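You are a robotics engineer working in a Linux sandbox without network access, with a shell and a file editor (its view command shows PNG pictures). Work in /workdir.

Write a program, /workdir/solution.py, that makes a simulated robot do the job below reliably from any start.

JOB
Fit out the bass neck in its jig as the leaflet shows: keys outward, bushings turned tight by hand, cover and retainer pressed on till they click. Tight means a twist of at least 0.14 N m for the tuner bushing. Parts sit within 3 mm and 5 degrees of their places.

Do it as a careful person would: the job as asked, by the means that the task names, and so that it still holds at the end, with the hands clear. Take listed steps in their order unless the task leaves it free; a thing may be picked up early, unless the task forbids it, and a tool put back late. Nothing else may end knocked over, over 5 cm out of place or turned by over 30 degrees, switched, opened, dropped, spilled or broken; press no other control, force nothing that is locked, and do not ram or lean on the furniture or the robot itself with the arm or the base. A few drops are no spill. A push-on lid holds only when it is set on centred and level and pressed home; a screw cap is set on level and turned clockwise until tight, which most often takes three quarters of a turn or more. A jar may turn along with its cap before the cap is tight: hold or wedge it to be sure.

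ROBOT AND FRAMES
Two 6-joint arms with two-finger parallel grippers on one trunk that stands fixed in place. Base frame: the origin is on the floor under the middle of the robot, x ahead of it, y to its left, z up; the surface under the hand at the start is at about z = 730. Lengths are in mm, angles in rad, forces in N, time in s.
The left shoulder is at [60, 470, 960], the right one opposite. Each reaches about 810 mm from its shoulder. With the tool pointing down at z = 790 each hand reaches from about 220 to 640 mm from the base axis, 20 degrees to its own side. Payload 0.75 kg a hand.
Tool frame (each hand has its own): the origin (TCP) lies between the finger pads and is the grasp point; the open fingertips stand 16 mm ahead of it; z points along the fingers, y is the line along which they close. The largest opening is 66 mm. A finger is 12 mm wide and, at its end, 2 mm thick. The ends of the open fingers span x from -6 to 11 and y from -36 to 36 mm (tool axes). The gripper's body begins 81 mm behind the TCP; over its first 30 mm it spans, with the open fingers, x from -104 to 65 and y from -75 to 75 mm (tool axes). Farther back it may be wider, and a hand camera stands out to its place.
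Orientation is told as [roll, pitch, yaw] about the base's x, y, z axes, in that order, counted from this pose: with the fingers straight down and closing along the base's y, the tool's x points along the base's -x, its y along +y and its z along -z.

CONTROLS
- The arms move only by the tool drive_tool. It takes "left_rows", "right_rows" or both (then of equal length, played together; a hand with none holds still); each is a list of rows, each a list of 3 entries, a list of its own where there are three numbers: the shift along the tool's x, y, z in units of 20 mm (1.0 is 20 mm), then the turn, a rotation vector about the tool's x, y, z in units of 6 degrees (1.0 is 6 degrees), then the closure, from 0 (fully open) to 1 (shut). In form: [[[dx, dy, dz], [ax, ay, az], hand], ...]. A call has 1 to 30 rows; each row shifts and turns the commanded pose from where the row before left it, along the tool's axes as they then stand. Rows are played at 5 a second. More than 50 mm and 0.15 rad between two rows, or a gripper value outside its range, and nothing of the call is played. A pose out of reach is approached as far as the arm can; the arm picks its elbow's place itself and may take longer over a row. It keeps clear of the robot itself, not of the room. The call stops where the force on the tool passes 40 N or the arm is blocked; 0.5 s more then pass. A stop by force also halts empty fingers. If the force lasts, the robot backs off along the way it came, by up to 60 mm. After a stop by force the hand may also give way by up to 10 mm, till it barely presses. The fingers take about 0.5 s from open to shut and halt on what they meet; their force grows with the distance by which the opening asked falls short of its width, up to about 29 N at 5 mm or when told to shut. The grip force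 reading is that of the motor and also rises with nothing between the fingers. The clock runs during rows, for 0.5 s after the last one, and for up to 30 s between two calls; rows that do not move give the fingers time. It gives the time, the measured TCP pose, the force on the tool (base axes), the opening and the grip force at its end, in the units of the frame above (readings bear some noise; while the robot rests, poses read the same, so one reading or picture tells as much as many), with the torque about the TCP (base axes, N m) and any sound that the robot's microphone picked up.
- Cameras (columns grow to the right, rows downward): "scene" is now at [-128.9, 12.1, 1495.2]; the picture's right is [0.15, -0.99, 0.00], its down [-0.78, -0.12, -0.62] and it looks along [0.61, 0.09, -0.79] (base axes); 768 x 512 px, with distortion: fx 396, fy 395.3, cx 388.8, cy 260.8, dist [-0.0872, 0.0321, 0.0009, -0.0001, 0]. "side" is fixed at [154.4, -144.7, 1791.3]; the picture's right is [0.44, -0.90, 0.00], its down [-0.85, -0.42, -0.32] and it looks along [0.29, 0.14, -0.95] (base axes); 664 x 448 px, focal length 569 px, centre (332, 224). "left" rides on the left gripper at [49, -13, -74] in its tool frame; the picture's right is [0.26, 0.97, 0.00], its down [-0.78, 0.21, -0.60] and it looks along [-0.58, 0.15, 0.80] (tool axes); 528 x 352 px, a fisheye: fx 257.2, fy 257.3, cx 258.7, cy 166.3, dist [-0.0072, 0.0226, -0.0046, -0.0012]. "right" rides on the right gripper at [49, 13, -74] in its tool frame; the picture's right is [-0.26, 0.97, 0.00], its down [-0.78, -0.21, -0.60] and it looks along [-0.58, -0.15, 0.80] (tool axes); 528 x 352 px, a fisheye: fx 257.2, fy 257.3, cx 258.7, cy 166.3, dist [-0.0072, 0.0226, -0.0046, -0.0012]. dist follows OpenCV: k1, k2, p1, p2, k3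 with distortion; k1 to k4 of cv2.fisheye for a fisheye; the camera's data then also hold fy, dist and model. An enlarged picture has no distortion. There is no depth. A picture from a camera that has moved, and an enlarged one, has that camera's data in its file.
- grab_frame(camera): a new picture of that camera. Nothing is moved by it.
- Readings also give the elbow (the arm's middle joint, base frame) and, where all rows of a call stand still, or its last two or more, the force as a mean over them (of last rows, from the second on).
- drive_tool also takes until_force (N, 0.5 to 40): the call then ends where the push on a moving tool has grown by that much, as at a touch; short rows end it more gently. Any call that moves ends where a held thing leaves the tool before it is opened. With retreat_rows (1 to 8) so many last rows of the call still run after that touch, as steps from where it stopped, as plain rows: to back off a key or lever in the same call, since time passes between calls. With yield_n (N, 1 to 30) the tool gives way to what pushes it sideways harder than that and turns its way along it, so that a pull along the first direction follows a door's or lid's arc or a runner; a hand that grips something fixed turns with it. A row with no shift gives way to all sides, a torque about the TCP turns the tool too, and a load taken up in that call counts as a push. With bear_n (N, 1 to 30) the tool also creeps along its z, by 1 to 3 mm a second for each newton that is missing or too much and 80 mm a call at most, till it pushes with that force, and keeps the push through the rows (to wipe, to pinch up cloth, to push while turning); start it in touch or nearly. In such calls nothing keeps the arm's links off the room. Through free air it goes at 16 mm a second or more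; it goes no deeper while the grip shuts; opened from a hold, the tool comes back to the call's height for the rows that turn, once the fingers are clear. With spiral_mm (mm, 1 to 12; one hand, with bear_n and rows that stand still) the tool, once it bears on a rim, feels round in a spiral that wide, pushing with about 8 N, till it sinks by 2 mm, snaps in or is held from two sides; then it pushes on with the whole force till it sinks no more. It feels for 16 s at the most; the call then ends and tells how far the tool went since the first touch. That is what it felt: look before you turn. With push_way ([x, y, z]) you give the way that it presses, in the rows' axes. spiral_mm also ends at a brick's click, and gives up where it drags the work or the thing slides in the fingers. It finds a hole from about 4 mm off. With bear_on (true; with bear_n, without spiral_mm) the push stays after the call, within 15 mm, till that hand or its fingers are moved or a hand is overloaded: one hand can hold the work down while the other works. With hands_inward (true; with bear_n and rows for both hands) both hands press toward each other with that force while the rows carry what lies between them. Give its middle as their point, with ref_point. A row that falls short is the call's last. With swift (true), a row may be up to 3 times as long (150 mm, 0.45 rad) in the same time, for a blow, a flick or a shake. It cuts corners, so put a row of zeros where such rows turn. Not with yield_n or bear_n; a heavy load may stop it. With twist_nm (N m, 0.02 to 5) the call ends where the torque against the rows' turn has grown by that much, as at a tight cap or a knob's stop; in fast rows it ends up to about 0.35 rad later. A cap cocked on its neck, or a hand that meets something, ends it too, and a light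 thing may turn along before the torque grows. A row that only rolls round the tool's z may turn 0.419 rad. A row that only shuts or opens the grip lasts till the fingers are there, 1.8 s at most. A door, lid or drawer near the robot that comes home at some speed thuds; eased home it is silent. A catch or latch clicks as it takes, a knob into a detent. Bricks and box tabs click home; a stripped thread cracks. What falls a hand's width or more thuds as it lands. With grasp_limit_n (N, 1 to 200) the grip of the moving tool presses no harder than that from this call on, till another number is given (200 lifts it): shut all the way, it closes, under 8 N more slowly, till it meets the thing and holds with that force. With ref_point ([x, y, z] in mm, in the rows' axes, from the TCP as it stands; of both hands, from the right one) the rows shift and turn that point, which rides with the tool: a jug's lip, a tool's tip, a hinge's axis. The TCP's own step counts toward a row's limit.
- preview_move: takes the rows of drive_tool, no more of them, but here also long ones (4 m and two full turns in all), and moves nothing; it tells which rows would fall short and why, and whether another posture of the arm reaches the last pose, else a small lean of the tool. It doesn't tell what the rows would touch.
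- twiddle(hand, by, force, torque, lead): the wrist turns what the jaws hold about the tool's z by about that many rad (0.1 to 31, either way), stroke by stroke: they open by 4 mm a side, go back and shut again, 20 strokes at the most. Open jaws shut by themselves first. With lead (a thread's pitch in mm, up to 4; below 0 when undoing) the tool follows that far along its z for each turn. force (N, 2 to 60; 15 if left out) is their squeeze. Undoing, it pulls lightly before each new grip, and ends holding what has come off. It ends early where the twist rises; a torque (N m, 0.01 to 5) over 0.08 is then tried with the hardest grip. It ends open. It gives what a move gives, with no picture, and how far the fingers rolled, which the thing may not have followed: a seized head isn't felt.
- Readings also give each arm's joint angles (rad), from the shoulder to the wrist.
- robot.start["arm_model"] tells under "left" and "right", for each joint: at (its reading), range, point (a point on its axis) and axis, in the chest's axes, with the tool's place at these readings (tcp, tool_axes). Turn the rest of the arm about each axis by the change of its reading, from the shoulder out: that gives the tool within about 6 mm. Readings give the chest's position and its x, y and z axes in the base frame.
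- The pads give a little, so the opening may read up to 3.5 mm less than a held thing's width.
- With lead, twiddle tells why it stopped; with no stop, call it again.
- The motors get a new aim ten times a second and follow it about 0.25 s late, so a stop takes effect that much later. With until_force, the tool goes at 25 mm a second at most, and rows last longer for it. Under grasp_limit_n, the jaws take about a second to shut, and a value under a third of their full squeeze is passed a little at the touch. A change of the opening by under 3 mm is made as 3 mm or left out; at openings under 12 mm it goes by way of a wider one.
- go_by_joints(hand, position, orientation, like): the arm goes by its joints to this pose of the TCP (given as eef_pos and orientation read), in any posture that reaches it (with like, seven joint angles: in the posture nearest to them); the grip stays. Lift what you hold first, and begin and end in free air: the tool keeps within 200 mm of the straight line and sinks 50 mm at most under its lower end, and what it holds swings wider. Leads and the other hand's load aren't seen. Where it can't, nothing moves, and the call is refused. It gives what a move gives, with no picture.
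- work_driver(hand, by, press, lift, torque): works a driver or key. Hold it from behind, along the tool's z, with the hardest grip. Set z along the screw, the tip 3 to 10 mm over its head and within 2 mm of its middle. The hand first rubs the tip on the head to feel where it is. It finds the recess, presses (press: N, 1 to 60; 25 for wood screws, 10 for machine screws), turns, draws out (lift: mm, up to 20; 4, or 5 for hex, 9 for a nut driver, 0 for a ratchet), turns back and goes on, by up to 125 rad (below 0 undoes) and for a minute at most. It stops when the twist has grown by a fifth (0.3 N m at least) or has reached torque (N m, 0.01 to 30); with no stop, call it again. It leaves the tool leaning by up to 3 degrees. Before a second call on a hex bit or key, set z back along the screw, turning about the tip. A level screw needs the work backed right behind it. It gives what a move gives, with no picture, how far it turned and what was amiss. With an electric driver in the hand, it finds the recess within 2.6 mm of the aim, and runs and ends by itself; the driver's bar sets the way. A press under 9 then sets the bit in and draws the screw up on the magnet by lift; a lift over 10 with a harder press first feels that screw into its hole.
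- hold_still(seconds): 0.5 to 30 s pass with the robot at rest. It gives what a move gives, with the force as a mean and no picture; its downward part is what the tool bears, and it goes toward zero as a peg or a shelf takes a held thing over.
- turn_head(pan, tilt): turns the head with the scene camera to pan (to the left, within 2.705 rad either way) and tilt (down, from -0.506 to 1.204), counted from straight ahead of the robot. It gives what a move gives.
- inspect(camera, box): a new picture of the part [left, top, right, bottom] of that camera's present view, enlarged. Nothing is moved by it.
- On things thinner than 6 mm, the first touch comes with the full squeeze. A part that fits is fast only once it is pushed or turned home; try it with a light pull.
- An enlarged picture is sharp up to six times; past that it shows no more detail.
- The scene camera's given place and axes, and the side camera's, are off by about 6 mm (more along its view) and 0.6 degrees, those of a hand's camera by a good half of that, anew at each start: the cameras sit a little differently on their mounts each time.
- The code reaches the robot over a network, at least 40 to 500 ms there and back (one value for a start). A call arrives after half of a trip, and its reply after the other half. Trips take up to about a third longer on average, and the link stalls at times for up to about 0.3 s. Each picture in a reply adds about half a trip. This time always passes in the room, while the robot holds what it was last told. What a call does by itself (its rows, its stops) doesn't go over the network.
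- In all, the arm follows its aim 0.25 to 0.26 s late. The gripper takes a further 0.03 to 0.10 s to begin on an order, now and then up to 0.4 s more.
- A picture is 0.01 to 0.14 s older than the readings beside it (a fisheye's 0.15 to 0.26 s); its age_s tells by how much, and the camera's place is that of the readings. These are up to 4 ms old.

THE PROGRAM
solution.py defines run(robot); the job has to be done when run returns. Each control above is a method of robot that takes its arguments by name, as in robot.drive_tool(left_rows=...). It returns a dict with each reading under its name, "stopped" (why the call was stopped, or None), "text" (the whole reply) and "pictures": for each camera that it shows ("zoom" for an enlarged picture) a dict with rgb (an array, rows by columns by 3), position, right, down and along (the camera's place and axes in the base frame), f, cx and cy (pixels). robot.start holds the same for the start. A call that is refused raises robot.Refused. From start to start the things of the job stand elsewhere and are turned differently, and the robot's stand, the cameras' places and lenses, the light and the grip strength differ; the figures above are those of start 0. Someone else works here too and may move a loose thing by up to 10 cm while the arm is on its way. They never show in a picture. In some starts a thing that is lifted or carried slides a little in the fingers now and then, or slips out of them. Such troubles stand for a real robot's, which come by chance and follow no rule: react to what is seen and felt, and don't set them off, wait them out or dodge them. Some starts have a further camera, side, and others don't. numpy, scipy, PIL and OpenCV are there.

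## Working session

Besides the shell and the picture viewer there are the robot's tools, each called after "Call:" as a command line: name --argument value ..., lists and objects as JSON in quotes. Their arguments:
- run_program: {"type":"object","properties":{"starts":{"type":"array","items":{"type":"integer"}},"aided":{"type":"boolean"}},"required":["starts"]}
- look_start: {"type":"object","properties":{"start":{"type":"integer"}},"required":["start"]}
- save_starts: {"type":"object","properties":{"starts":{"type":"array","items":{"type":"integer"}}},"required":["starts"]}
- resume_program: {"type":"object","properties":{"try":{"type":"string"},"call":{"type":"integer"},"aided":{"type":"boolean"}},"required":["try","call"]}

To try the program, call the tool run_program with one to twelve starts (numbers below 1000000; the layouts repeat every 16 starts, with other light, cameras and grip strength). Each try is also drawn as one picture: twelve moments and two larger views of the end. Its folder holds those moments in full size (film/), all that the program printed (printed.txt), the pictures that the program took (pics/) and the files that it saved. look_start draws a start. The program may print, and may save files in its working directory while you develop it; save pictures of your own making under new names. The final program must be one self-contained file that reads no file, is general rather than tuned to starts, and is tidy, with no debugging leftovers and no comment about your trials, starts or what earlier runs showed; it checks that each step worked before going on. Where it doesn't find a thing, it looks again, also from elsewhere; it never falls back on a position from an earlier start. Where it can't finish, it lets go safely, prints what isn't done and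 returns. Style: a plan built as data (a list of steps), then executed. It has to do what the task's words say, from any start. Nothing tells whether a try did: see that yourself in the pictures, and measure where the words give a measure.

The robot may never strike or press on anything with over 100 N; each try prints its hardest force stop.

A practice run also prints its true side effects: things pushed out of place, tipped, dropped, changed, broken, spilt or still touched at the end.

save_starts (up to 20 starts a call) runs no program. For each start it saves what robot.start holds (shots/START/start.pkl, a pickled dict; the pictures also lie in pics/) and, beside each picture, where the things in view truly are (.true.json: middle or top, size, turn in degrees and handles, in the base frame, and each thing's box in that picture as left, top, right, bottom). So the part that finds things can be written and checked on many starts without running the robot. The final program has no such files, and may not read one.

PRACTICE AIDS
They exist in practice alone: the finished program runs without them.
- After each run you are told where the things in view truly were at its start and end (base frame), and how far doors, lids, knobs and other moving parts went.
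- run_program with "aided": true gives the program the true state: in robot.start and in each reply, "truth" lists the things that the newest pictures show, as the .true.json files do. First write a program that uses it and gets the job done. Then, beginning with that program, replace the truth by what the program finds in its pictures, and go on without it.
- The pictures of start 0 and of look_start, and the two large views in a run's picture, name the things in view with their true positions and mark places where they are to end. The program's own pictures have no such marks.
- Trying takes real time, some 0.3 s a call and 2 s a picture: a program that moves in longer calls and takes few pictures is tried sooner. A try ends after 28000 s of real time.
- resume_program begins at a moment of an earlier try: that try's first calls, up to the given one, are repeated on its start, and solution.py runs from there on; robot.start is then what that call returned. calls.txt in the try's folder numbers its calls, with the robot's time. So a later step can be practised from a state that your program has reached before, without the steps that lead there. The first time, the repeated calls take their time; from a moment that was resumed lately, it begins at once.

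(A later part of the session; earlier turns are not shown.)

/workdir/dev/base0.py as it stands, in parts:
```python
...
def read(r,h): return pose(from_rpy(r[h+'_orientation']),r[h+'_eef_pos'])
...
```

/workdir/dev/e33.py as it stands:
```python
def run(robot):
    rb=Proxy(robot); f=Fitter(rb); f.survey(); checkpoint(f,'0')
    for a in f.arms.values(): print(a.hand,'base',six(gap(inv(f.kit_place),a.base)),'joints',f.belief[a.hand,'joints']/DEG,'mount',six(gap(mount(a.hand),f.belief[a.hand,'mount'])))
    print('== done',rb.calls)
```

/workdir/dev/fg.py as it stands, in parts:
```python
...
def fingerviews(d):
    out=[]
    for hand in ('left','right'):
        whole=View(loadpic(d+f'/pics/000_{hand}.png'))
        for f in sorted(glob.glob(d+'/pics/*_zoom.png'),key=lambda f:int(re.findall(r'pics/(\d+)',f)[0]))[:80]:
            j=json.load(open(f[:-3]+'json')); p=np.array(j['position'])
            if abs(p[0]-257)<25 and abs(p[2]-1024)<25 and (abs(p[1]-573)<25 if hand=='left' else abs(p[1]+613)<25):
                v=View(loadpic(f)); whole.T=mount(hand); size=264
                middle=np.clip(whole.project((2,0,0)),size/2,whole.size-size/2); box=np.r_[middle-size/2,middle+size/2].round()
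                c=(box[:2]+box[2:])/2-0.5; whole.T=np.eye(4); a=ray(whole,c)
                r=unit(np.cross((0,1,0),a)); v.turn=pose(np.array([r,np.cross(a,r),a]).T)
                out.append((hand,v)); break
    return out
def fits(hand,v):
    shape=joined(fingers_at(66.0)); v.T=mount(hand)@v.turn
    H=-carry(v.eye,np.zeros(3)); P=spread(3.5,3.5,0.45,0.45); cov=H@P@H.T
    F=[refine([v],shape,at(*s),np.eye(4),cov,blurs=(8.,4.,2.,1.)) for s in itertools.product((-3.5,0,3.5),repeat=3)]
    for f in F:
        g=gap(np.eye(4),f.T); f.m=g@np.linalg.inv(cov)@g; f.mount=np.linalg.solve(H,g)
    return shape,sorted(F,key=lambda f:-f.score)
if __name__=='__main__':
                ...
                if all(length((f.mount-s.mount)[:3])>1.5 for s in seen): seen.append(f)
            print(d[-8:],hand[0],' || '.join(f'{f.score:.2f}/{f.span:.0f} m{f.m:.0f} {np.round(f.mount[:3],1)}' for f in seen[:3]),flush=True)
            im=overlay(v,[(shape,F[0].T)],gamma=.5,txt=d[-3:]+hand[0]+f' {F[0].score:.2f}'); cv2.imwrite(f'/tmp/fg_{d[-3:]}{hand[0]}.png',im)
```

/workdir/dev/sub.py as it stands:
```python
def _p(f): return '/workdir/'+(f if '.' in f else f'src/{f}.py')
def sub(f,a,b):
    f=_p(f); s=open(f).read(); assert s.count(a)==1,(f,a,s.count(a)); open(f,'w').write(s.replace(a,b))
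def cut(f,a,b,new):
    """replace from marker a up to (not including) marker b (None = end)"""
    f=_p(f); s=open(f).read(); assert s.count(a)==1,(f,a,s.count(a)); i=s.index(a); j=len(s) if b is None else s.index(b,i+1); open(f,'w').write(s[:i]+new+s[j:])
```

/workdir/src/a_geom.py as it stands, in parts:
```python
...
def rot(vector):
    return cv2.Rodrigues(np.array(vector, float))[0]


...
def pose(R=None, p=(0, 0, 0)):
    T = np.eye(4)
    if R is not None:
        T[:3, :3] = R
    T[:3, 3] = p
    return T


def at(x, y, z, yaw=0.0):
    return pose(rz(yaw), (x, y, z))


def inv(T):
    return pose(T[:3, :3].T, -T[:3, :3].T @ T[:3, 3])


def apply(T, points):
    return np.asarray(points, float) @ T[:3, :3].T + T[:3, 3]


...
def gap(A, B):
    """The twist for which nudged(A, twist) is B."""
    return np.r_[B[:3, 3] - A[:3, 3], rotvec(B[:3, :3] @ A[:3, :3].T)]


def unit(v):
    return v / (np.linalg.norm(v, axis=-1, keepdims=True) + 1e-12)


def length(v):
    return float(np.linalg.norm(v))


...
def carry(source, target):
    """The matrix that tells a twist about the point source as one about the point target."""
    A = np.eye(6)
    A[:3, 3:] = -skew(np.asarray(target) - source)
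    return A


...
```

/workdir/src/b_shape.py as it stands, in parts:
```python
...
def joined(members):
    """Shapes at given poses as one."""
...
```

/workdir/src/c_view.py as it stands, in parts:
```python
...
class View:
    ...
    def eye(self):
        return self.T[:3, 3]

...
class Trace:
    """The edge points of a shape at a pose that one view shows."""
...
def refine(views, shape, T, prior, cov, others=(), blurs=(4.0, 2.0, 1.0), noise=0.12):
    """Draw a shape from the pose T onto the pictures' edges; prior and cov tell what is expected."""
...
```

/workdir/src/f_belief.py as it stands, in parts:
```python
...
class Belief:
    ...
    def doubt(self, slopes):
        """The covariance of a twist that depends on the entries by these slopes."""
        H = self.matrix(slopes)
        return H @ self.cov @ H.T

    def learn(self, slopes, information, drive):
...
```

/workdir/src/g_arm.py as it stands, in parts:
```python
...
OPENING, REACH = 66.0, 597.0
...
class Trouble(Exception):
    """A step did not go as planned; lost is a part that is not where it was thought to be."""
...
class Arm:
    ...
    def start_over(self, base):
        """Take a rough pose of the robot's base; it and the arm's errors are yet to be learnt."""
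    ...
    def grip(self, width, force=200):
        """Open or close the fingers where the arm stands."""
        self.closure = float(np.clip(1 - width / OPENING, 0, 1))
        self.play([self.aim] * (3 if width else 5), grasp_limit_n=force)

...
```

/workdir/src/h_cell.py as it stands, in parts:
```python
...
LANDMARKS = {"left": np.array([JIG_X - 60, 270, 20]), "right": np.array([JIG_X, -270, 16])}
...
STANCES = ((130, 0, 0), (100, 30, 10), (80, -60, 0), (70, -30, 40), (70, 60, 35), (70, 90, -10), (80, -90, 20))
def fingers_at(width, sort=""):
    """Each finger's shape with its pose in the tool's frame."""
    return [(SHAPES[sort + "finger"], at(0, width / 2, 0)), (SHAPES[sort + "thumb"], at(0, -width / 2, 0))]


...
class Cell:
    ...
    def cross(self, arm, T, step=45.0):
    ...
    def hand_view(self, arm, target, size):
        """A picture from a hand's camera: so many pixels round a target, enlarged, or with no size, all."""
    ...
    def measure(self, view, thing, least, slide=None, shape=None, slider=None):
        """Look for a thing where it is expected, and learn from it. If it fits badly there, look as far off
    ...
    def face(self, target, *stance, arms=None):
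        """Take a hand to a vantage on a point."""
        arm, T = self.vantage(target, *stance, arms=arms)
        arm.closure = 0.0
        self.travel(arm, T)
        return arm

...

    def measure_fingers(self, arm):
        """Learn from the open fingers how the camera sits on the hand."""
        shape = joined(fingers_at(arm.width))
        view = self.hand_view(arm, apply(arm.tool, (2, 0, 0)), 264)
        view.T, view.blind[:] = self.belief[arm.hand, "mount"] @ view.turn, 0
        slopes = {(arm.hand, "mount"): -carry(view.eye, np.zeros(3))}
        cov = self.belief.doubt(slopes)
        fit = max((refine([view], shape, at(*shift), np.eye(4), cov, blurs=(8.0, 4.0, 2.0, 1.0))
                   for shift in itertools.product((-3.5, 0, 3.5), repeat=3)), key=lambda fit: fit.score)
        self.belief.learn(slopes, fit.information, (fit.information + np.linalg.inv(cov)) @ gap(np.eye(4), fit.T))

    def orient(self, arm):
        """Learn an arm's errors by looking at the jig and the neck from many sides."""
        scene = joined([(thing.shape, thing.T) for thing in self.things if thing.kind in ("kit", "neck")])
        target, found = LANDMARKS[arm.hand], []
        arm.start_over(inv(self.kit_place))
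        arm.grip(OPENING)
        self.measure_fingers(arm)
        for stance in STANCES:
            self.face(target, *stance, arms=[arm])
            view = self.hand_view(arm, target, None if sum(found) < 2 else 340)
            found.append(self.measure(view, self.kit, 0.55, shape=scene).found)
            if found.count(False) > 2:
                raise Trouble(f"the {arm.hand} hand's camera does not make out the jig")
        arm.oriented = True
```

```bash
cd /workdir; python - <<'E'
s=open('dev/fg.py').read()
s=s.replace("r=unit(np.cross((0,1,0),a)); v.turn=pose(np.array([r,np.cross(a,r),a]).T)","k=np.cross(Z,a); v.turn=pose(rot(unit(k)*np.arcsin(length(k))))")
s=s.replace("return shape,sorted(F,key=lambda f:-f.score)","for f in F: f.key=f.score*f.span/1150-0.003*f.m\n    return shape,sorted(F,key=lambda f:-f.key)")
s=s.replace("f'{f.score:.2f}/{f.span:.0f} m","f'[{f.key:.2f}] {f.score:.2f}/{f.span:.0f} m")
open('dev/fg.py','w').write(s)
E
export OMP_NUM_THREADS=1 OPENBLAS_NUM_THREADS=1; (python dev/fg.py runs/068* runs/064_start51* runs/063* > /tmp/fg1.txt &  python dev/fg.py runs/064_start52* runs/067_start55* runs/062* > /tmp/fg2.txt; wait); cat /tmp/fg1.txt /tmp/fg2.txt | cut -c1-150; python - <<'E'
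import cv2,numpy as np
a=[cv2.imread(f'/tmp/fg_{h}.png') for h in ('548r','558r','551r','519r','526l','513l')]; cv2.imwrite('/tmp/a.png',np.vstack([np.hstack(a[:3]),np.hstack(a[3:])]))
E
```

```text
start548 l [0.74] 0.86/1193 m50 [-0.8 -3.2 -2.1] || [0.58] 0.70/1187 m49 [-0.5 -1.2 -2.4] || [0.49] 0.70/1126 m68 [-2.   1.7  4.6]
start548 r [0.51] 0.70/1085 m50 [-0.2 -3.6  3. ] || [0.36] 0.70/963 m74 [-5.4  2.  15.6] || [0.29] 0.34/1192 m21 [-0.2  5.7  0.2]
start513 l [0.67] 0.84/1074 m38 [-2.7  0.5  6.8] || [0.45] 0.56/1113 m31 [-1.9  1.7  2. ] || [0.35] 0.41/1201 m26 [-1.3 -4.9 -5.2]
start513 r [0.67] 0.80/1122 m38 [-2.9 -0.9 -0.3] || [0.55] 0.65/1141 m33 [-3.4  0.4  0.3] || [0.42] 0.62/1123 m62 [-1.9 -4.4  0.6]
start514 l [0.68] 0.80/1177 m46 [ 1.1  2.1 -4.5] || [0.46] 0.65/1165 m65 [ 2.   5.8 -3.5] || [0.41] 0.62/1079 m57 [-4.1 -3.2  8.4]
start514 r [0.68] 0.80/1144 m38 [-1.2  0.8  1.9] || [0.46] 0.71/1033 m60 [-2.8 -4.6  8.8] || [0.31] 0.45/1096 m38 [0.1 0.3 8.2]
start515 l [0.64] 0.84/1070 m46 [-5.2  2.7  4.1] || [0.40] 0.50/1147 m33 [-3.5  3.5 -2.2] || [0.27] 0.51/1098 m72 [-3.1  5.   3.4]
start515 r [0.61] 0.85/1044 m51 [-4.  -4.8  4.6] || [0.30] 0.41/1198 m43 [-2.1  0.8 -6.9] || [0.30] 0.35/1182 m19 [-3.1  5.5 -1.4]
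start516 l [0.71] 0.85/1150 m45 [ 0.1  3.9 -4.3] || [0.50] 0.73/1057 m56 [-4.8 -1.3  8.3] || [0.38] 0.64/951 m49 [ 3.9  4.5 17.7]
start516 r [0.72] 0.85/1174 m48 [-2.6 -0.1 -2.9] || [0.30] 0.36/1178 m23 [-2.7  7.   3. ] || [0.30] 0.57/955 m56 [ 1.6 -0.7 18.9]
start517 l [0.70] 0.83/1120 m36 [-3.3 -0.7  3. ] || [0.41] 0.49/1193 m32 [-2.2 -4.1 -4.1] || [0.41] 0.49/1203 m33 [-2.  -4.8 -5.6]
start517 r [0.68] 0.82/1107 m36 [-4.1 -1.6  0.4] || [0.48] 0.66/1091 m49 [-3.3 -5.3  1.2] || [0.31] 0.37/1171 m20 [-3.2  6.8 -1.2]
start519 l [0.70] 0.80/1162 m37 [-0.9  0.2 -1. ] || [0.49] 0.69/1061 m50 [-2.7  5.3  6.2] || [0.43] 0.67/1063 m62 [-6.  -4.9 12.6]
start519 r [0.65] 0.75/1204 m44 [ 1.3 -0.1 -3.8] || [0.46] 0.68/1084 m61 [-4.   5.2 10. ] || [0.46] 0.66/1082 m55 [-0.5 -5.2  3.5]
start455 l [0.67] 0.81/1166 m51 [-3.  -1.3  1.6] || [0.31] 0.47/1087 m46 [-1.9 -1.5  7.9] || [0.30] 0.52/1021 m53 [-5.1  0.5 11. ]
start455 r [0.73] 0.81/1202 m39 [-0.7  0.9 -4.6] || [0.54] 0.73/1098 m51 [-2.3 -4.   2.6] || [0.51] 0.70/1093 m53 [-5.9  5.8  9.5]
start456 l [0.72] 0.85/1153 m46 [-2.9 -1.   1.5] || [0.48] 0.73/1034 m58 [-4.5  4.2  8.6] || [0.33] 0.49/1094 m44 [-2.  -1.5  7.3]
start456 r [0.65] 0.75/1162 m36 [ 3.5 -3.4 -3.5] || [0.49] 0.63/1071 m33 [-1.  -0.9  7. ] || [0.47] 0.66/1065 m47 [-1.9  2.1  9. ]
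start471 l [0.71] 0.79/1222 m41 [ 6.2 -0.8 -2.8] || [0.51] 0.62/1140 m34 [ 1.2 -2.7  7.4] || [0.43] 0.62/1123 m56 [4.7 4.6 4. ]
start471 r [0.60] 0.74/1156 m51 [-4.3 -0.2  0.3] || [0.26] 0.39/1166 m45 [ -1.8  -0.1 -11.8] || [0.26] 0.38/1169 m43 [ -2.2   0.4 -10.4]
start472 l [0.66] 0.80/1126 m41 [0.9 1.6 2.1] || [0.31] 0.59/1015 m71 [-4.7 -4.  14.6] || [0.29] 0.44/1046 m37 [ 2.1  1.4 10.2]
start472 r [0.77] 0.87/1194 m42 [-5.   4.3  0.6] || [0.36] 0.49/1141 m41 [-3.5  3.   6.4] || [0.33] 0.62/970 m61 [-1.1  4.1 22.3]
start488 l [0.64] 0.79/1166 m56 [ 0.2  0.9 -1.3] || [0.29] 0.59/949 m65 [ 4.1  1.4 20.2] || [0.27] 0.44/1092 m50 [1.7 0.8 6.9]
start488 r [0.68] 0.78/1204 m48 [-0.8  2.6 -2. ] || [0.46] 0.66/1118 m60 [-2.1 -2.4  4.6] || [0.38] 0.41/1176 m14 [ 2.9  7.  -3.3]
start504 l [0.70] 0.82/1165 m43 [ 1.7  1.8 -2.8] || [0.49] 0.65/1144 m50 [ 2.2  4.9 -2.1] || [0.39] 0.60/1064 m57 [-3.9 -3.5  9.7]
start504 r [0.70] 0.82/1150 m41 [-1.4 -2.6 -3.5] || [0.53] 0.76/1039 m51 [-6.2  2.3  9.6] || [0.42] 0.50/1105 m21 [ -0.8   6.  -10. ]
start520 l [0.71] 0.83/1161 m44 [ 0.8  1.1 -1.2] || [0.32] 0.48/1062 m39 [-4.9 -3.3 10. ] || [0.29] 0.56/947 m57 [ 4.3  0.9 20.6]
start520 r [0.75] 0.85/1157 m35 [-3.  -0.2 -1.8] || [0.48] 0.57/1142 m28 [-4.   2.1 -0.1] || [0.44] 0.50/1168 m22 [6.2 6.7 5.9]
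start522 l [0.78] 0.89/1148 m37 [-4.5 -1.2  0.4] || [0.37] 0.51/1094 m37 [-2.8  0.4  6.7] || [0.35] 0.45/1188 m38 [-2.7 -1.5 -6.6]
start522 r [0.65] 0.82/1103 m46 [-0.1 -2.5  2.8] || [0.45] 0.53/1086 m19 [-2.  -1.9  1.8] || [0.43] 0.66/1008 m51 [-4.8  0.5 13.6]
start523 l [0.74] 0.84/1146 m34 [-1.2  0.1  0.4] || [0.40] 0.65/1040 m64 [-6.6 -5.1 13.7] || [0.33] 0.46/1088 m35 [ 0.  -0.5  8.3]
start523 r [0.73] 0.85/1153 m38 [-1.6  2.6  3.8] || [0.53] 0.59/1189 m26 [-0.8  1.6 -2.3] || [0.32] 0.45/1098 m36 [-0.5  2.3  9.8]
start524 l [0.74] 0.84/1212 m47 [ 1.1 -2.5 -5.5] || [0.54] 0.70/1133 m50 [-0.3  2.1  1.6] || [0.51] 0.71/1146 m65 [-4.6 -7.4  8.5]
start524 r [0.69] 0.80/1163 m41 [-0.2 -0.7 -1.3] || [0.49] 0.71/1057 m53 [-5.7  4.6 12. ] || [0.45] 0.69/1056 m60 [-2.  -5.9  6. ]
start526 l [0.68] 0.77/1165 m32 [ 0.7  1.1 -2.5] || [0.50] 0.64/1085 m34 [-3.8 -1.5  8.8] || [0.45] 0.66/1064 m53 [-4.5 -4.  10.4]
start526 r [0.64] 0.80/1170 m55 [ 2.  -0.9 -2.2] || [0.48] 0.68/1083 m55 [-2.6  2.3  9.3] || [0.47] 0.55/1146 m24 [ 0.5 -3.5 -3.3]
start528 l [0.69] 0.80/1184 m46 [-2.5 -1.8 -0.5] || [0.37] 0.49/1134 m39 [-1.7 -2.1  5.1] || [0.36] 0.50/1121 m40 [-1.1 -1.5  6.8]
start528 r [0.66] 0.82/1127 m49 [-3.4 -3.  -1.9] || [0.46] 0.66/1104 m56 [-2.8 -5.9 -1.3] || [0.29] 0.35/1192 m25 [-3.   5.6  1.4]
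start551 l [0.71] 0.80/1169 m36 [-0.3  0.8 -2.9] || [0.47] 0.68/1076 m54 [-5.5 -4.3 10.3] || [0.37] 0.63/963 m50 [ 3.6  1.4 19.1]
start551 r [0.64] 0.75/1184 m46 [ 2.6 -0.6 -2.7] || [0.52] 0.68/1094 m43 [-2.3  2.6  8.9] || [0.40] 0.63/1073 m62 [ 0.8 -5.9  4.6]
start556 l [0.75] 0.87/1194 m53 [-2.1 -1.1 -3.4] || [0.50] 0.69/1176 m68 [-1.   2.5 -2.6] || [0.42] 0.55/1140 m40 [-3.3  2.1 -0.3]
start556 r [0.68] 0.81/1150 m45 [0.  2.6 4.7] || [0.38] 0.64/1030 m65 [-1.4 -2.8 10.9] || [0.30] 0.42/1185 m43 [  5.2   0.6 -12.4]
start558 l [0.74] 0.83/1201 m41 [-1.2 -1.3 -3.8] || [0.56] 0.66/1195 m42 [-0.4  2.  -3.4] || [0.54] 0.71/1092 m43 [-2.7  3.6  3.4]
start558 r [0.74] 0.83/1187 m39 [ 1.2  4.9 -7.3] || [0.62] 0.73/1186 m41 [-0.1  0.5 -1. ] || [0.50] 0.56/1189 m26 [ 0.   1.2 -8.1]
start455 l [0.67] 0.81/1166 m51 [-3.  -1.3  1.6] || [0.32] 0.51/1030 m45 [-5.2  1.4 10.2] || [0.31] 0.47/1095 m47 [-1.8 -1.3  8.3]
start455 r [0.73] 0.81/1203 m39 [-0.7  0.9 -4.6] || [0.54] 0.73/1098 m51 [-2.3 -4.   2.6] || [0.51] 0.70/1093 m53 [-5.9  5.8  9.5]
start456 l [0.71] 0.85/1153 m46 [-2.9 -1.   1.6] || [0.48] 0.72/1034 m57 [-4.5  4.2  8.5] || [0.34] 0.49/1099 m43 [-1.9 -1.2  7.1]
start456 r [0.65] 0.75/1162 m36 [ 3.5 -3.4 -3.5] || [0.49] 0.63/1071 m33 [-1.  -0.9  7. ] || [0.47] 0.66/1056 m47 [-1.9  2.1  9. ]
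start471 l [0.71] 0.79/1222 m42 [ 6.2 -0.8 -2.8] || [0.50] 0.62/1130 m34 [ 1.2 -2.8  7.5] || [0.43] 0.62/1123 m56 [4.6 4.5 4. ]
start471 r [0.59] 0.74/1156 m51 [-4.3 -0.2  0.3] || [0.27] 0.39/1173 m43 [ -2.2   0.2 -11.1] || [0.26] 0.35/1057 m22 [ 3.8 -2.1  6. ]
start472 l [0.66] 0.80/1126 m41 [0.9 1.6 2.1] || [0.32] 0.60/1026 m71 [-4.7 -4.  14.6] || [0.29] 0.43/1052 m35 [2.  1.7 9.4]
start472 r [0.77] 0.87/1194 m42 [-5.   4.3  0.6] || [0.36] 0.49/1142 m41 [-3.5  3.1  6.5] || [0.34] 0.40/1151 m18 [5.7 1.9 2.9]
start487 l [0.69] 0.80/1195 m46 [ 2.6  0.1 -7.9] || [0.52] 0.68/1133 m49 [ 0.7  4.9 -0.6] || [0.49] 0.67/1125 m54 [-2.8 -5.2  5.5]
start487 r [0.71] 0.80/1207 m43 [ 2.   2.5 -3.5] || [0.54] 0.62/1144 m25 [-3.6  4.4  7. ] || [0.52] 0.69/1116 m52 [ 0.5 -2.4  3.2]
start488 l [0.65] 0.80/1176 m56 [ 0.2  0.8 -1.4] || [0.29] 0.59/952 m67 [ 4.3  1.9 20.3] || [0.27] 0.43/1085 m44 [1.7 0.6 8.4]
start488 r [0.67] 0.78/1196 m49 [-0.7  2.6 -1.9] || [0.44] 0.64/1118 m61 [-2.1 -2.4  4.7] || [0.37] 0.40/1169 m13 [ 2.9  6.8 -4.6]
```

View /tmp/a.png

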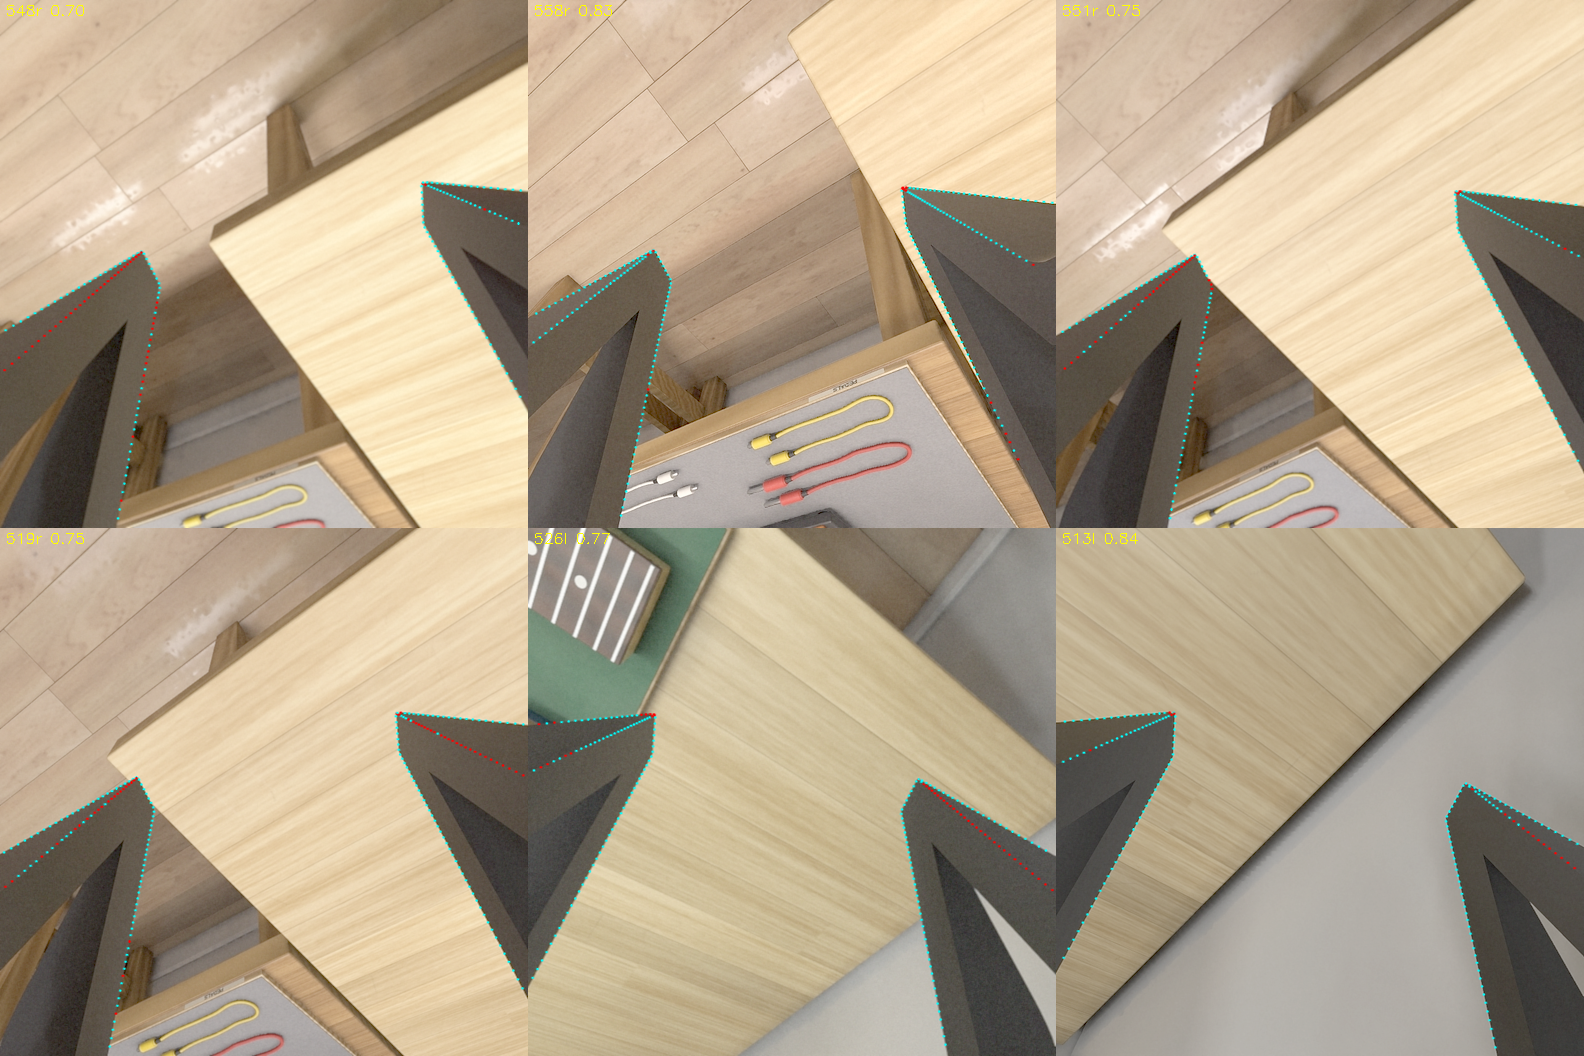

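```bash
cd /workdir; python - <<'E'
exec(open('/workdir/dev/sub.py').read())
cut('h_cell','    def measure_fingers(self, arm):',None,'''    def measure_fingers(self, arm):
        """Learn from the open fingers how the camera sits on the hand; False if they are not made out."""
        shape = joined(fingers_at(arm.width))
        view = self.hand_view(arm, apply(arm.tool, (2, 0, 0)), 264)
        view.T, view.blind[:] = self.belief[arm.hand, "mount"] @ view.turn, 0
        slopes = {(arm.hand, "mount"): -carry(view.eye, np.zeros(3))}
        cov, span = self.belief.doubt(slopes), Trace(view, shape, np.eye(4)).span.sum()

        def merit(fit):
            twist = gap(np.eye(4), fit.T)
            return fit.score * fit.span / span - 0.003 * twist @ np.linalg.solve(cov, twist)

        fit = max((refine([view], shape, at(*shift), np.eye(4), cov, blurs=(8.0, 4.0, 2.0, 1.0))
                   for shift in itertools.product((-3.5, 0, 3.5), repeat=3)), key=merit)
        if fit.score < 0.65:
            return False
        self.belief.learn(slopes, fit.information, (fit.information + np.linalg.inv(cov)) @ gap(np.eye(4), fit.T))
        return True

    def orient(self, arm):
        """Learn an arm's errors by looking at its fingers, and at the jig and the neck from many sides."""
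        scene = joined([(thing.shape, thing.T) for thing in self.things if thing.kind in ("kit", "neck")])
        target, found = LANDMARKS[arm.hand], []
        arm.start_over(inv(self.kit_place))
        arm.grip(OPENING)
        measured = self.measure_fingers(arm)
        for stance in STANCES:
            self.face(target, *stance, arms=[arm])
            measured = measured or self.measure_fingers(arm)
            view = self.hand_view(arm, target, None if sum(found) < 2 else 340)
            found.append(self.measure(view, self.kit, 0.55, shape=scene).found)
            if found.count(False) > 2:
                raise Trouble(f"the {arm.hand} hand's camera does not make out the jig")
        if not measured:
            raise Trouble(f"the {arm.hand} hand's camera does not make out the fingers")
        arm.oriented = True
''')
E
tail -45 src/h_cell.py | head -8; sed -n 335,375p src/j_survey.py; cat src/n_run.py; dev/mk dev/e33.py
```

```text
        """Take a hand to a vantage on a point."""
        arm, T = self.vantage(target, *stance, arms=arms)
        arm.closure = 0.0
        self.travel(arm, T)
        return arm

    def visit(self, target, *stance, arms=None, size=220):
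        return self.bearings(self.face(target, *stance, arms=arms), target, size)
        self.park_both()
        views = self.overview()
        self.forget([thing for thing in self.things if thing.kind in LOOSE and not thing.fitted])
        if self.neck is None or not self.neck.fitted:
            self.place_neck(views)
        known, seen = self.known(), []
        for view, foot in zip(views[1:], TILES):
            for corners in [LEAFLET] + [apply(self.neck.T, solid[2]) for solid in self.neck.shape.solids]:
                view.blank(corners)
            sift(view, foot)
            explain(view, known)
            seen += sightings(view, foot, TILE_HALF, list(filter(self.missing, LOOSE)), known, 0)
        seen = distinct(seen, 12)
        known += [(one.shape, one.T) for one in seen if one.worth > 45]
        wanted = [kind for kind in LOOSE if sum(one.kind == kind and one.worth > 45 for one in seen) < self.missing(kind)]
        for view, foot in zip(views[1:], TILES):
            seen += patches(view, foot, TILE_HALF, known, wanted)
        seen = distinct(seen, 12)
        self.leads = seen
        for kind in LOOSE:
            for one in [one for one in seen if one.kind == kind and one.worth > 35][:self.missing(kind)]:
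                one.thing = Thing(kind, self.belief, one.T, one.cov)
                self.things.append(one.thing)
        for arm in self.arms.values():
            if not arm.oriented:
                self.orient(arm)

    def missing(self, kind):
        return KINDS[kind].count - len(self.parts(kind, True))

    def unconfirmed(self):
        return [kind for kind in LOOSE if sum(part.sure for part in self.parts(kind)) < self.missing(kind)]

    def examine(self, kind, foot):
        """Look closely at a place, and put what is seen there in place of what was supposed."""
        known, views = self.known(), []
        for swing, tilt in ((0, -10), (75, 15), (-50, -30)):
            views.append(self.visit(foot + 10 * Z, 60 + 0.6 * SHAPES[kind].radius, swing, tilt))
            explain(views[-1], known)
            seen = (identified(views, foot, kind, [other for other in self.unconfirmed() if other != kind], known)
                    if len(views) > 1 else plain(views[0], foot, kind, known))
# ------------------------------------------------------------------- the plan

# A step with a kind is done as long as so many parts of that kind are fitted; any other, once it has worked.
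Step = collections.namedtuple("Step", "name action kind count", defaults=(None, 1))
FIVE = range(1, 6)
PLAN = [
    Step("find the jig, the neck and the parts", Fitter.survey),
    Step("clear the jig", Fitter.clear_jig),
    *(Step(f"set tuner {k} in its pocket, key outward", Fitter.fit_tuner, "tuner", k) for k in FIVE),
    Step("lay the neck over the posts", Fitter.fit_neck, "neck"),
    *(Step(f"put washer {k} on its post", Fitter.fit_washer, "washer", k) for k in FIVE),
    Step("see that each post has its washer", Fitter.check_washers),
    *(Step(f"turn bushing {k} tight", Fitter.fit_bushing, "bushing", k) for k in FIVE),
    Step("set the nut in its slot", Fitter.fit_nut, "nut"),
    Step("press the cover on", Fitter.fit_cover, "cover"),
    Step("press the retainer on", Fitter.fit_retainer, "retainer"),
    Step("see that the small parts still sit", Fitter.check_small_parts),
]
ATTEMPTS = 15


def attempt(fitter, step):
    """Whether a step works; if not, both hands let go."""
    fitter.allow_drift(0.3)
    try:
        step.action(fitter)
    except fitter.faults as trouble:
        print(f"Could not {step.name}: {trouble}.")
        fitter.recover(getattr(trouble, "lost", None))
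        return False
    return True


def run(robot):
    fitter, worked, tries = Fitter(robot), set(), collections.Counter()
    while True:
        undone = [step for step in PLAN
                  if (len(fitter.parts(step.kind, True)) < step.count if step.kind else step not in worked)]
        if not undone or tries[undone[0]] == ATTEMPTS:
            break
        tries[undone[0]] += 1
        if attempt(fitter, undone[0]):
            worked.add(undone[0])
    with contextlib.suppress(*fitter.faults):
        fitter.park_both()
    print("Not done: " + "; ".join(step.name for step in undone) + "." if undone else "The neck is fitted out.")
```

Call:
run_program --starts '[548,558,551,519]'

```text
start 548: the program ran to its end; ended at 139 s after 62 calls; force stops 0; side effects: none; picture: runs/069_start548/film.png
truly, at the start (base frame, mm): bass neck middle [444.0, 95.0, 753.0], turned -90.0 degrees; bass tuner middle [690.0, 390.0, 766.0], turned -90.0 degrees; tuner washer middle [516.0, 325.0, 749.0], turned -90.0 degrees; bass tuner middle [690.0, 328.0, 766.0], turned -90.0 degrees; tuner washer middle [516.0, 269.0, 749.0], turned -90.0 degrees; bass tuner middle [690.0, 266.0, 766.0], turned -90.0 degrees; tuner washer middle [516.0, 213.0, 749.0], turned -90.0 degrees; bass tuner middle [708.0, 141.0, 766.0], turned 133.0 degrees; tuner washer middle [516.0, 157.0, 749.0], turned -90.0 degrees; bass tuner middle [775.0, 313.0, 766.0], turned -152.0 degrees; tuner washer middle [516.0, 101.0, 749.0], turned -90.0 degrees; bone nut middle [412.0, -385.0, 744.0], turned 50.0 degrees; tuner bushing middle [552.0, -262.0, 748.0], turned 85.0 degrees; tuner bushing middle [575.0, -360.0, 748.0], turned 145.0 degrees; tuner bushing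 middle [597.0, -297.0, 748.0], turned -90.0 degrees; tuner bushing middle [639.0, -313.0, 748.0], turned 105.0 degrees
truly, at the end (base frame, mm): bass neck middle [444.0, 95.0, 753.0], turned -90.0 degrees; bass tuner middle [690.0, 390.0, 766.0], turned -90.0 degrees; tuner washer middle [516.0, 325.0, 749.0], turned -90.0 degrees; bass tuner middle [690.0, 328.0, 766.0], turned -90.0 degrees; tuner washer middle [516.0, 269.0, 749.0], turned -90.0 degrees; bass tuner middle [690.0, 266.0, 766.0], turned -90.0 degrees; tuner washer middle [516.0, 213.0, 749.0], turned -90.0 degrees; bass tuner middle [708.0, 141.0, 766.0], turned 133.0 degrees; tuner washer middle [516.0, 157.0, 749.0], turned -90.0 degrees; bass tuner middle [775.0, 313.0, 766.0], turned -152.0 degrees; tuner washer middle [516.0, 101.0, 749.0], turned -90.0 degrees; bone nut middle [412.0, -385.0, 744.0], turned 50.0 degrees; tuner bushing middle [552.0, -262.0, 748.0], turned 85.0 degrees; tuner bushing middle [575.0, -360.0, 748.0], turned 145.0 degrees; tuner bushing middle [597.0, -297.0, 748.0], turned -90.0 degrees; tuner bushing middle [639.0, -313.0, 748.0], turned 105.0 degrees
== done 62

start 558: the program ran to its end; ended at 120 s after 62 calls; force stops 0; side effects: none; picture: runs/069_start558/film.png
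truly, at the start (base frame, mm): bass neck middle [344.0, 195.0, 753.0], turned -90.0 degrees; bass tuner middle [590.0, 490.0, 766.0], turned -90.0 degrees; tuner washer middle [416.0, 425.0, 749.0], turned -90.0 degrees; bass tuner middle [590.0, 428.0, 766.0], turned -90.0 degrees; tuner washer middle [416.0, 369.0, 749.0], turned -90.0 degrees; bass tuner middle [679.0, 437.0, 766.0], turned -130.0 degrees; tuner washer middle [416.0, 313.0, 749.0], turned -90.0 degrees; bass tuner middle [675.0, 343.0, 766.0], turned -57.0 degrees; tuner washer middle [416.0, 257.0, 749.0], turned -90.0 degrees; bass tuner middle [590.0, 242.0, 766.0], turned -90.0 degrees; tuner washer middle [416.0, 201.0, 749.0], turned -90.0 degrees; bone nut middle [271.0, -191.0, 734.0], turned 169.0 degrees; tuner bushing middle [388.0, -209.0, 748.0], turned -43.0 degrees; tuner bushing middle [446.0, -291.0, 748.0], turned -173.0 degrees; tuner bushing middle [497.0, -197.0, 748.0], turned -90.0 degrees; tuner bushing middle [543.0, -304.0, 738.0], turned -105.0 degrees
truly, at the end (base frame, mm): bass neck middle [344.0, 195.0, 753.0], turned -90.0 degrees; bass tuner middle [590.0, 490.0, 766.0], turned -90.0 degrees; tuner washer middle [416.0, 425.0, 749.0], turned -90.0 degrees; bass tuner middle [590.0, 428.0, 766.0], turned -90.0 degrees; tuner washer middle [416.0, 369.0, 749.0], turned -90.0 degrees; bass tuner middle [679.0, 437.0, 766.0], turned -130.0 degrees; tuner washer middle [416.0, 313.0, 749.0], turned -90.0 degrees; bass tuner middle [675.0, 343.0, 766.0], turned -57.0 degrees; tuner washer middle [416.0, 257.0, 749.0], turned -90.0 degrees; bass tuner middle [590.0, 242.0, 766.0], turned -90.0 degrees; tuner washer middle [416.0, 201.0, 749.0], turned -90.0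 degrees; bone nut middle [271.0, -191.0, 734.0], turned 169.0 degrees; tuner bushing middle [388.0, -209.0, 748.0], turned -43.0 degrees; tuner bushing middle [446.0, -291.0, 748.0], turned -173.0 degrees; tuner bushing middle [497.0, -197.0, 748.0], turned -90.0 degrees; tuner bushing middle [569.0, -168.0, 748.0], turned 29.0 degrees
== done 62

start 551: the program ran to its end; ended at 103 s after 62 calls; force stops 0; side effects: none; picture: runs/069_start551/film.png
truly, at the start (base frame, mm): bass neck middle [394.0, 45.0, 753.0], turned -90.0 degrees; bass tuner middle [634.0, 376.0, 766.0], turned 178.0 degrees; tuner washer middle [466.0, 275.0, 749.0], turned -90.0 degrees; bass tuner middle [640.0, 278.0, 766.0], turned -90.0 degrees; tuner washer middle [466.0, 219.0, 749.0], turned -90.0 degrees; bass tuner middle [640.0, 216.0, 766.0], turned -90.0 degrees; tuner washer middle [466.0, 163.0, 749.0], turned -90.0 degrees; bass tuner middle [740.0, 192.0, 766.0], turned -58.0 degrees; tuner washer middle [466.0, 107.0, 749.0], turned -90.0 degrees; bass tuner middle [640.0, 92.0, 766.0], turned -90.0 degrees; tuner washer middle [466.0, 51.0, 749.0], turned -90.0 degrees; bone nut middle [595.0, -348.0, 744.0], turned -36.0 degrees; tuner bushing middle [438.0, -354.0, 748.0], turned -123.0 degrees; tuner bushing middle [472.0, -453.0, 738.0], turned 162.0 degrees; tuner bushing middle [552.0, -366.0, 748.0], turned -104.0 degrees; tuner bushing middle [579.0, -496.0, 738.0], turned -15.0 degrees
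truly, at the end (base frame, mm): bass neck middle [394.0, 45.0, 753.0], turned -90.0 degrees; bass tuner middle [634.0, 376.0, 766.0], turned 178.0 degrees; tuner washer middle [466.0, 275.0, 749.0], turned -90.0 degrees; bass tuner middle [640.0, 278.0, 766.0], turned -90.0 degrees; tuner washer middle [466.0, 219.0, 749.0], turned -90.0 degrees; bass tuner middle [640.0, 216.0, 766.0], turned -90.0 degrees; tuner washer middle [466.0, 163.0, 749.0], turned -90.0 degrees; bass tuner middle [740.0, 192.0, 766.0], turned -58.0 degrees; tuner washer middle [466.0, 107.0, 749.0], turned -90.0 degrees; bass tuner middle [640.0, 92.0, 766.0], turned -90.0 degrees; tuner washer middle [466.0, 51.0, 749.0], turned -90.0 degrees; bone nut middle [595.0, -348.0, 744.0], turned -36.0 degrees; tuner bushing middle [438.0, -354.0, 748.0], turned -123.0 degrees; tuner bushing middle [472.0, -453.0, 738.0], turned 162.0 degrees; tuner bushing middle [552.0, -366.0, 748.0], turned -104.0 degrees; tuner bushing middle [579.0, -496.0, 738.0], turned -15.0 degrees
== done 62

start 519: the program ran to its end; ended at 110 s after 62 calls; force stops 0; side effects: none; picture: runs/069_start519/film.png
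truly, at the start (base frame, mm): bass neck middle [394.0, 46.0, 753.0], turned -90.0 degrees; bass tuner middle [634.0, 376.0, 766.0], turned 178.0 degrees; tuner washer middle [466.0, 275.0, 749.0], turned -90.0 degrees; bass tuner middle [640.0, 278.0, 766.0], turned -90.0 degrees; tuner washer middle [466.0, 219.0, 749.0], turned -90.0 degrees; bass tuner middle [640.0, 216.0, 766.0], turned -90.0 degrees; tuner washer middle [466.0, 163.0, 749.0], turned -90.0 degrees; bass tuner middle [740.0, 193.0, 766.0], turned -58.0 degrees; tuner washer middle [466.0, 107.0, 749.0], turned -90.0 degrees; bass tuner middle [640.0, 92.0, 766.0], turned -90.0 degrees; tuner washer middle [466.0, 51.0, 749.0], turned -90.0 degrees; bone nut middle [595.0, -348.0, 744.0], turned -35.0 degrees; tuner bushing middle [438.0, -354.0, 748.0], turned -122.0 degrees; tuner bushing middle [472.0, -453.0, 738.0], turned 162.0 degrees; tuner bushing middle [552.0, -366.0, 748.0], turned -104.0 degrees; tuner bushing middle [579.0, -496.0, 738.0], turned -15.0 degrees
truly, at the end (base frame, mm): bass neck middle [394.0, 46.0, 753.0], turned -90.0 degrees; bass tuner middle [634.0, 376.0, 766.0], turned 178.0 degrees; tuner washer middle [466.0, 275.0, 749.0], turned -90.0 degrees; bass tuner middle [640.0, 278.0, 766.0], turned -90.0 degrees; tuner washer middle [466.0, 219.0, 749.0], turned -90.0 degrees; bass tuner middle [640.0, 216.0, 766.0], turned -90.0 degrees; tuner washer middle [466.0, 163.0, 749.0], turned -90.0 degrees; bass tuner middle [740.0, 193.0, 766.0], turned -58.0 degrees; tuner washer middle [466.0, 107.0, 749.0], turned -90.0 degrees; bass tuner middle [640.0, 92.0, 766.0], turned -90.0 degrees; tuner washer middle [466.0, 51.0, 749.0], turned -90.0 degrees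; bone nut middle [595.0, -348.0, 744.0], turned -35.0 degrees; tuner bushing middle [438.0, -354.0, 748.0], turned -122.0 degrees; tuner bushing middle [472.0, -453.0, 738.0], turned 162.0 degrees; tuner bushing middle [552.0, -366.0, 748.0], turned -104.0 degrees; tuner bushing middle [579.0, -496.0, 738.0], turned -15.0 degrees
== done 62
```

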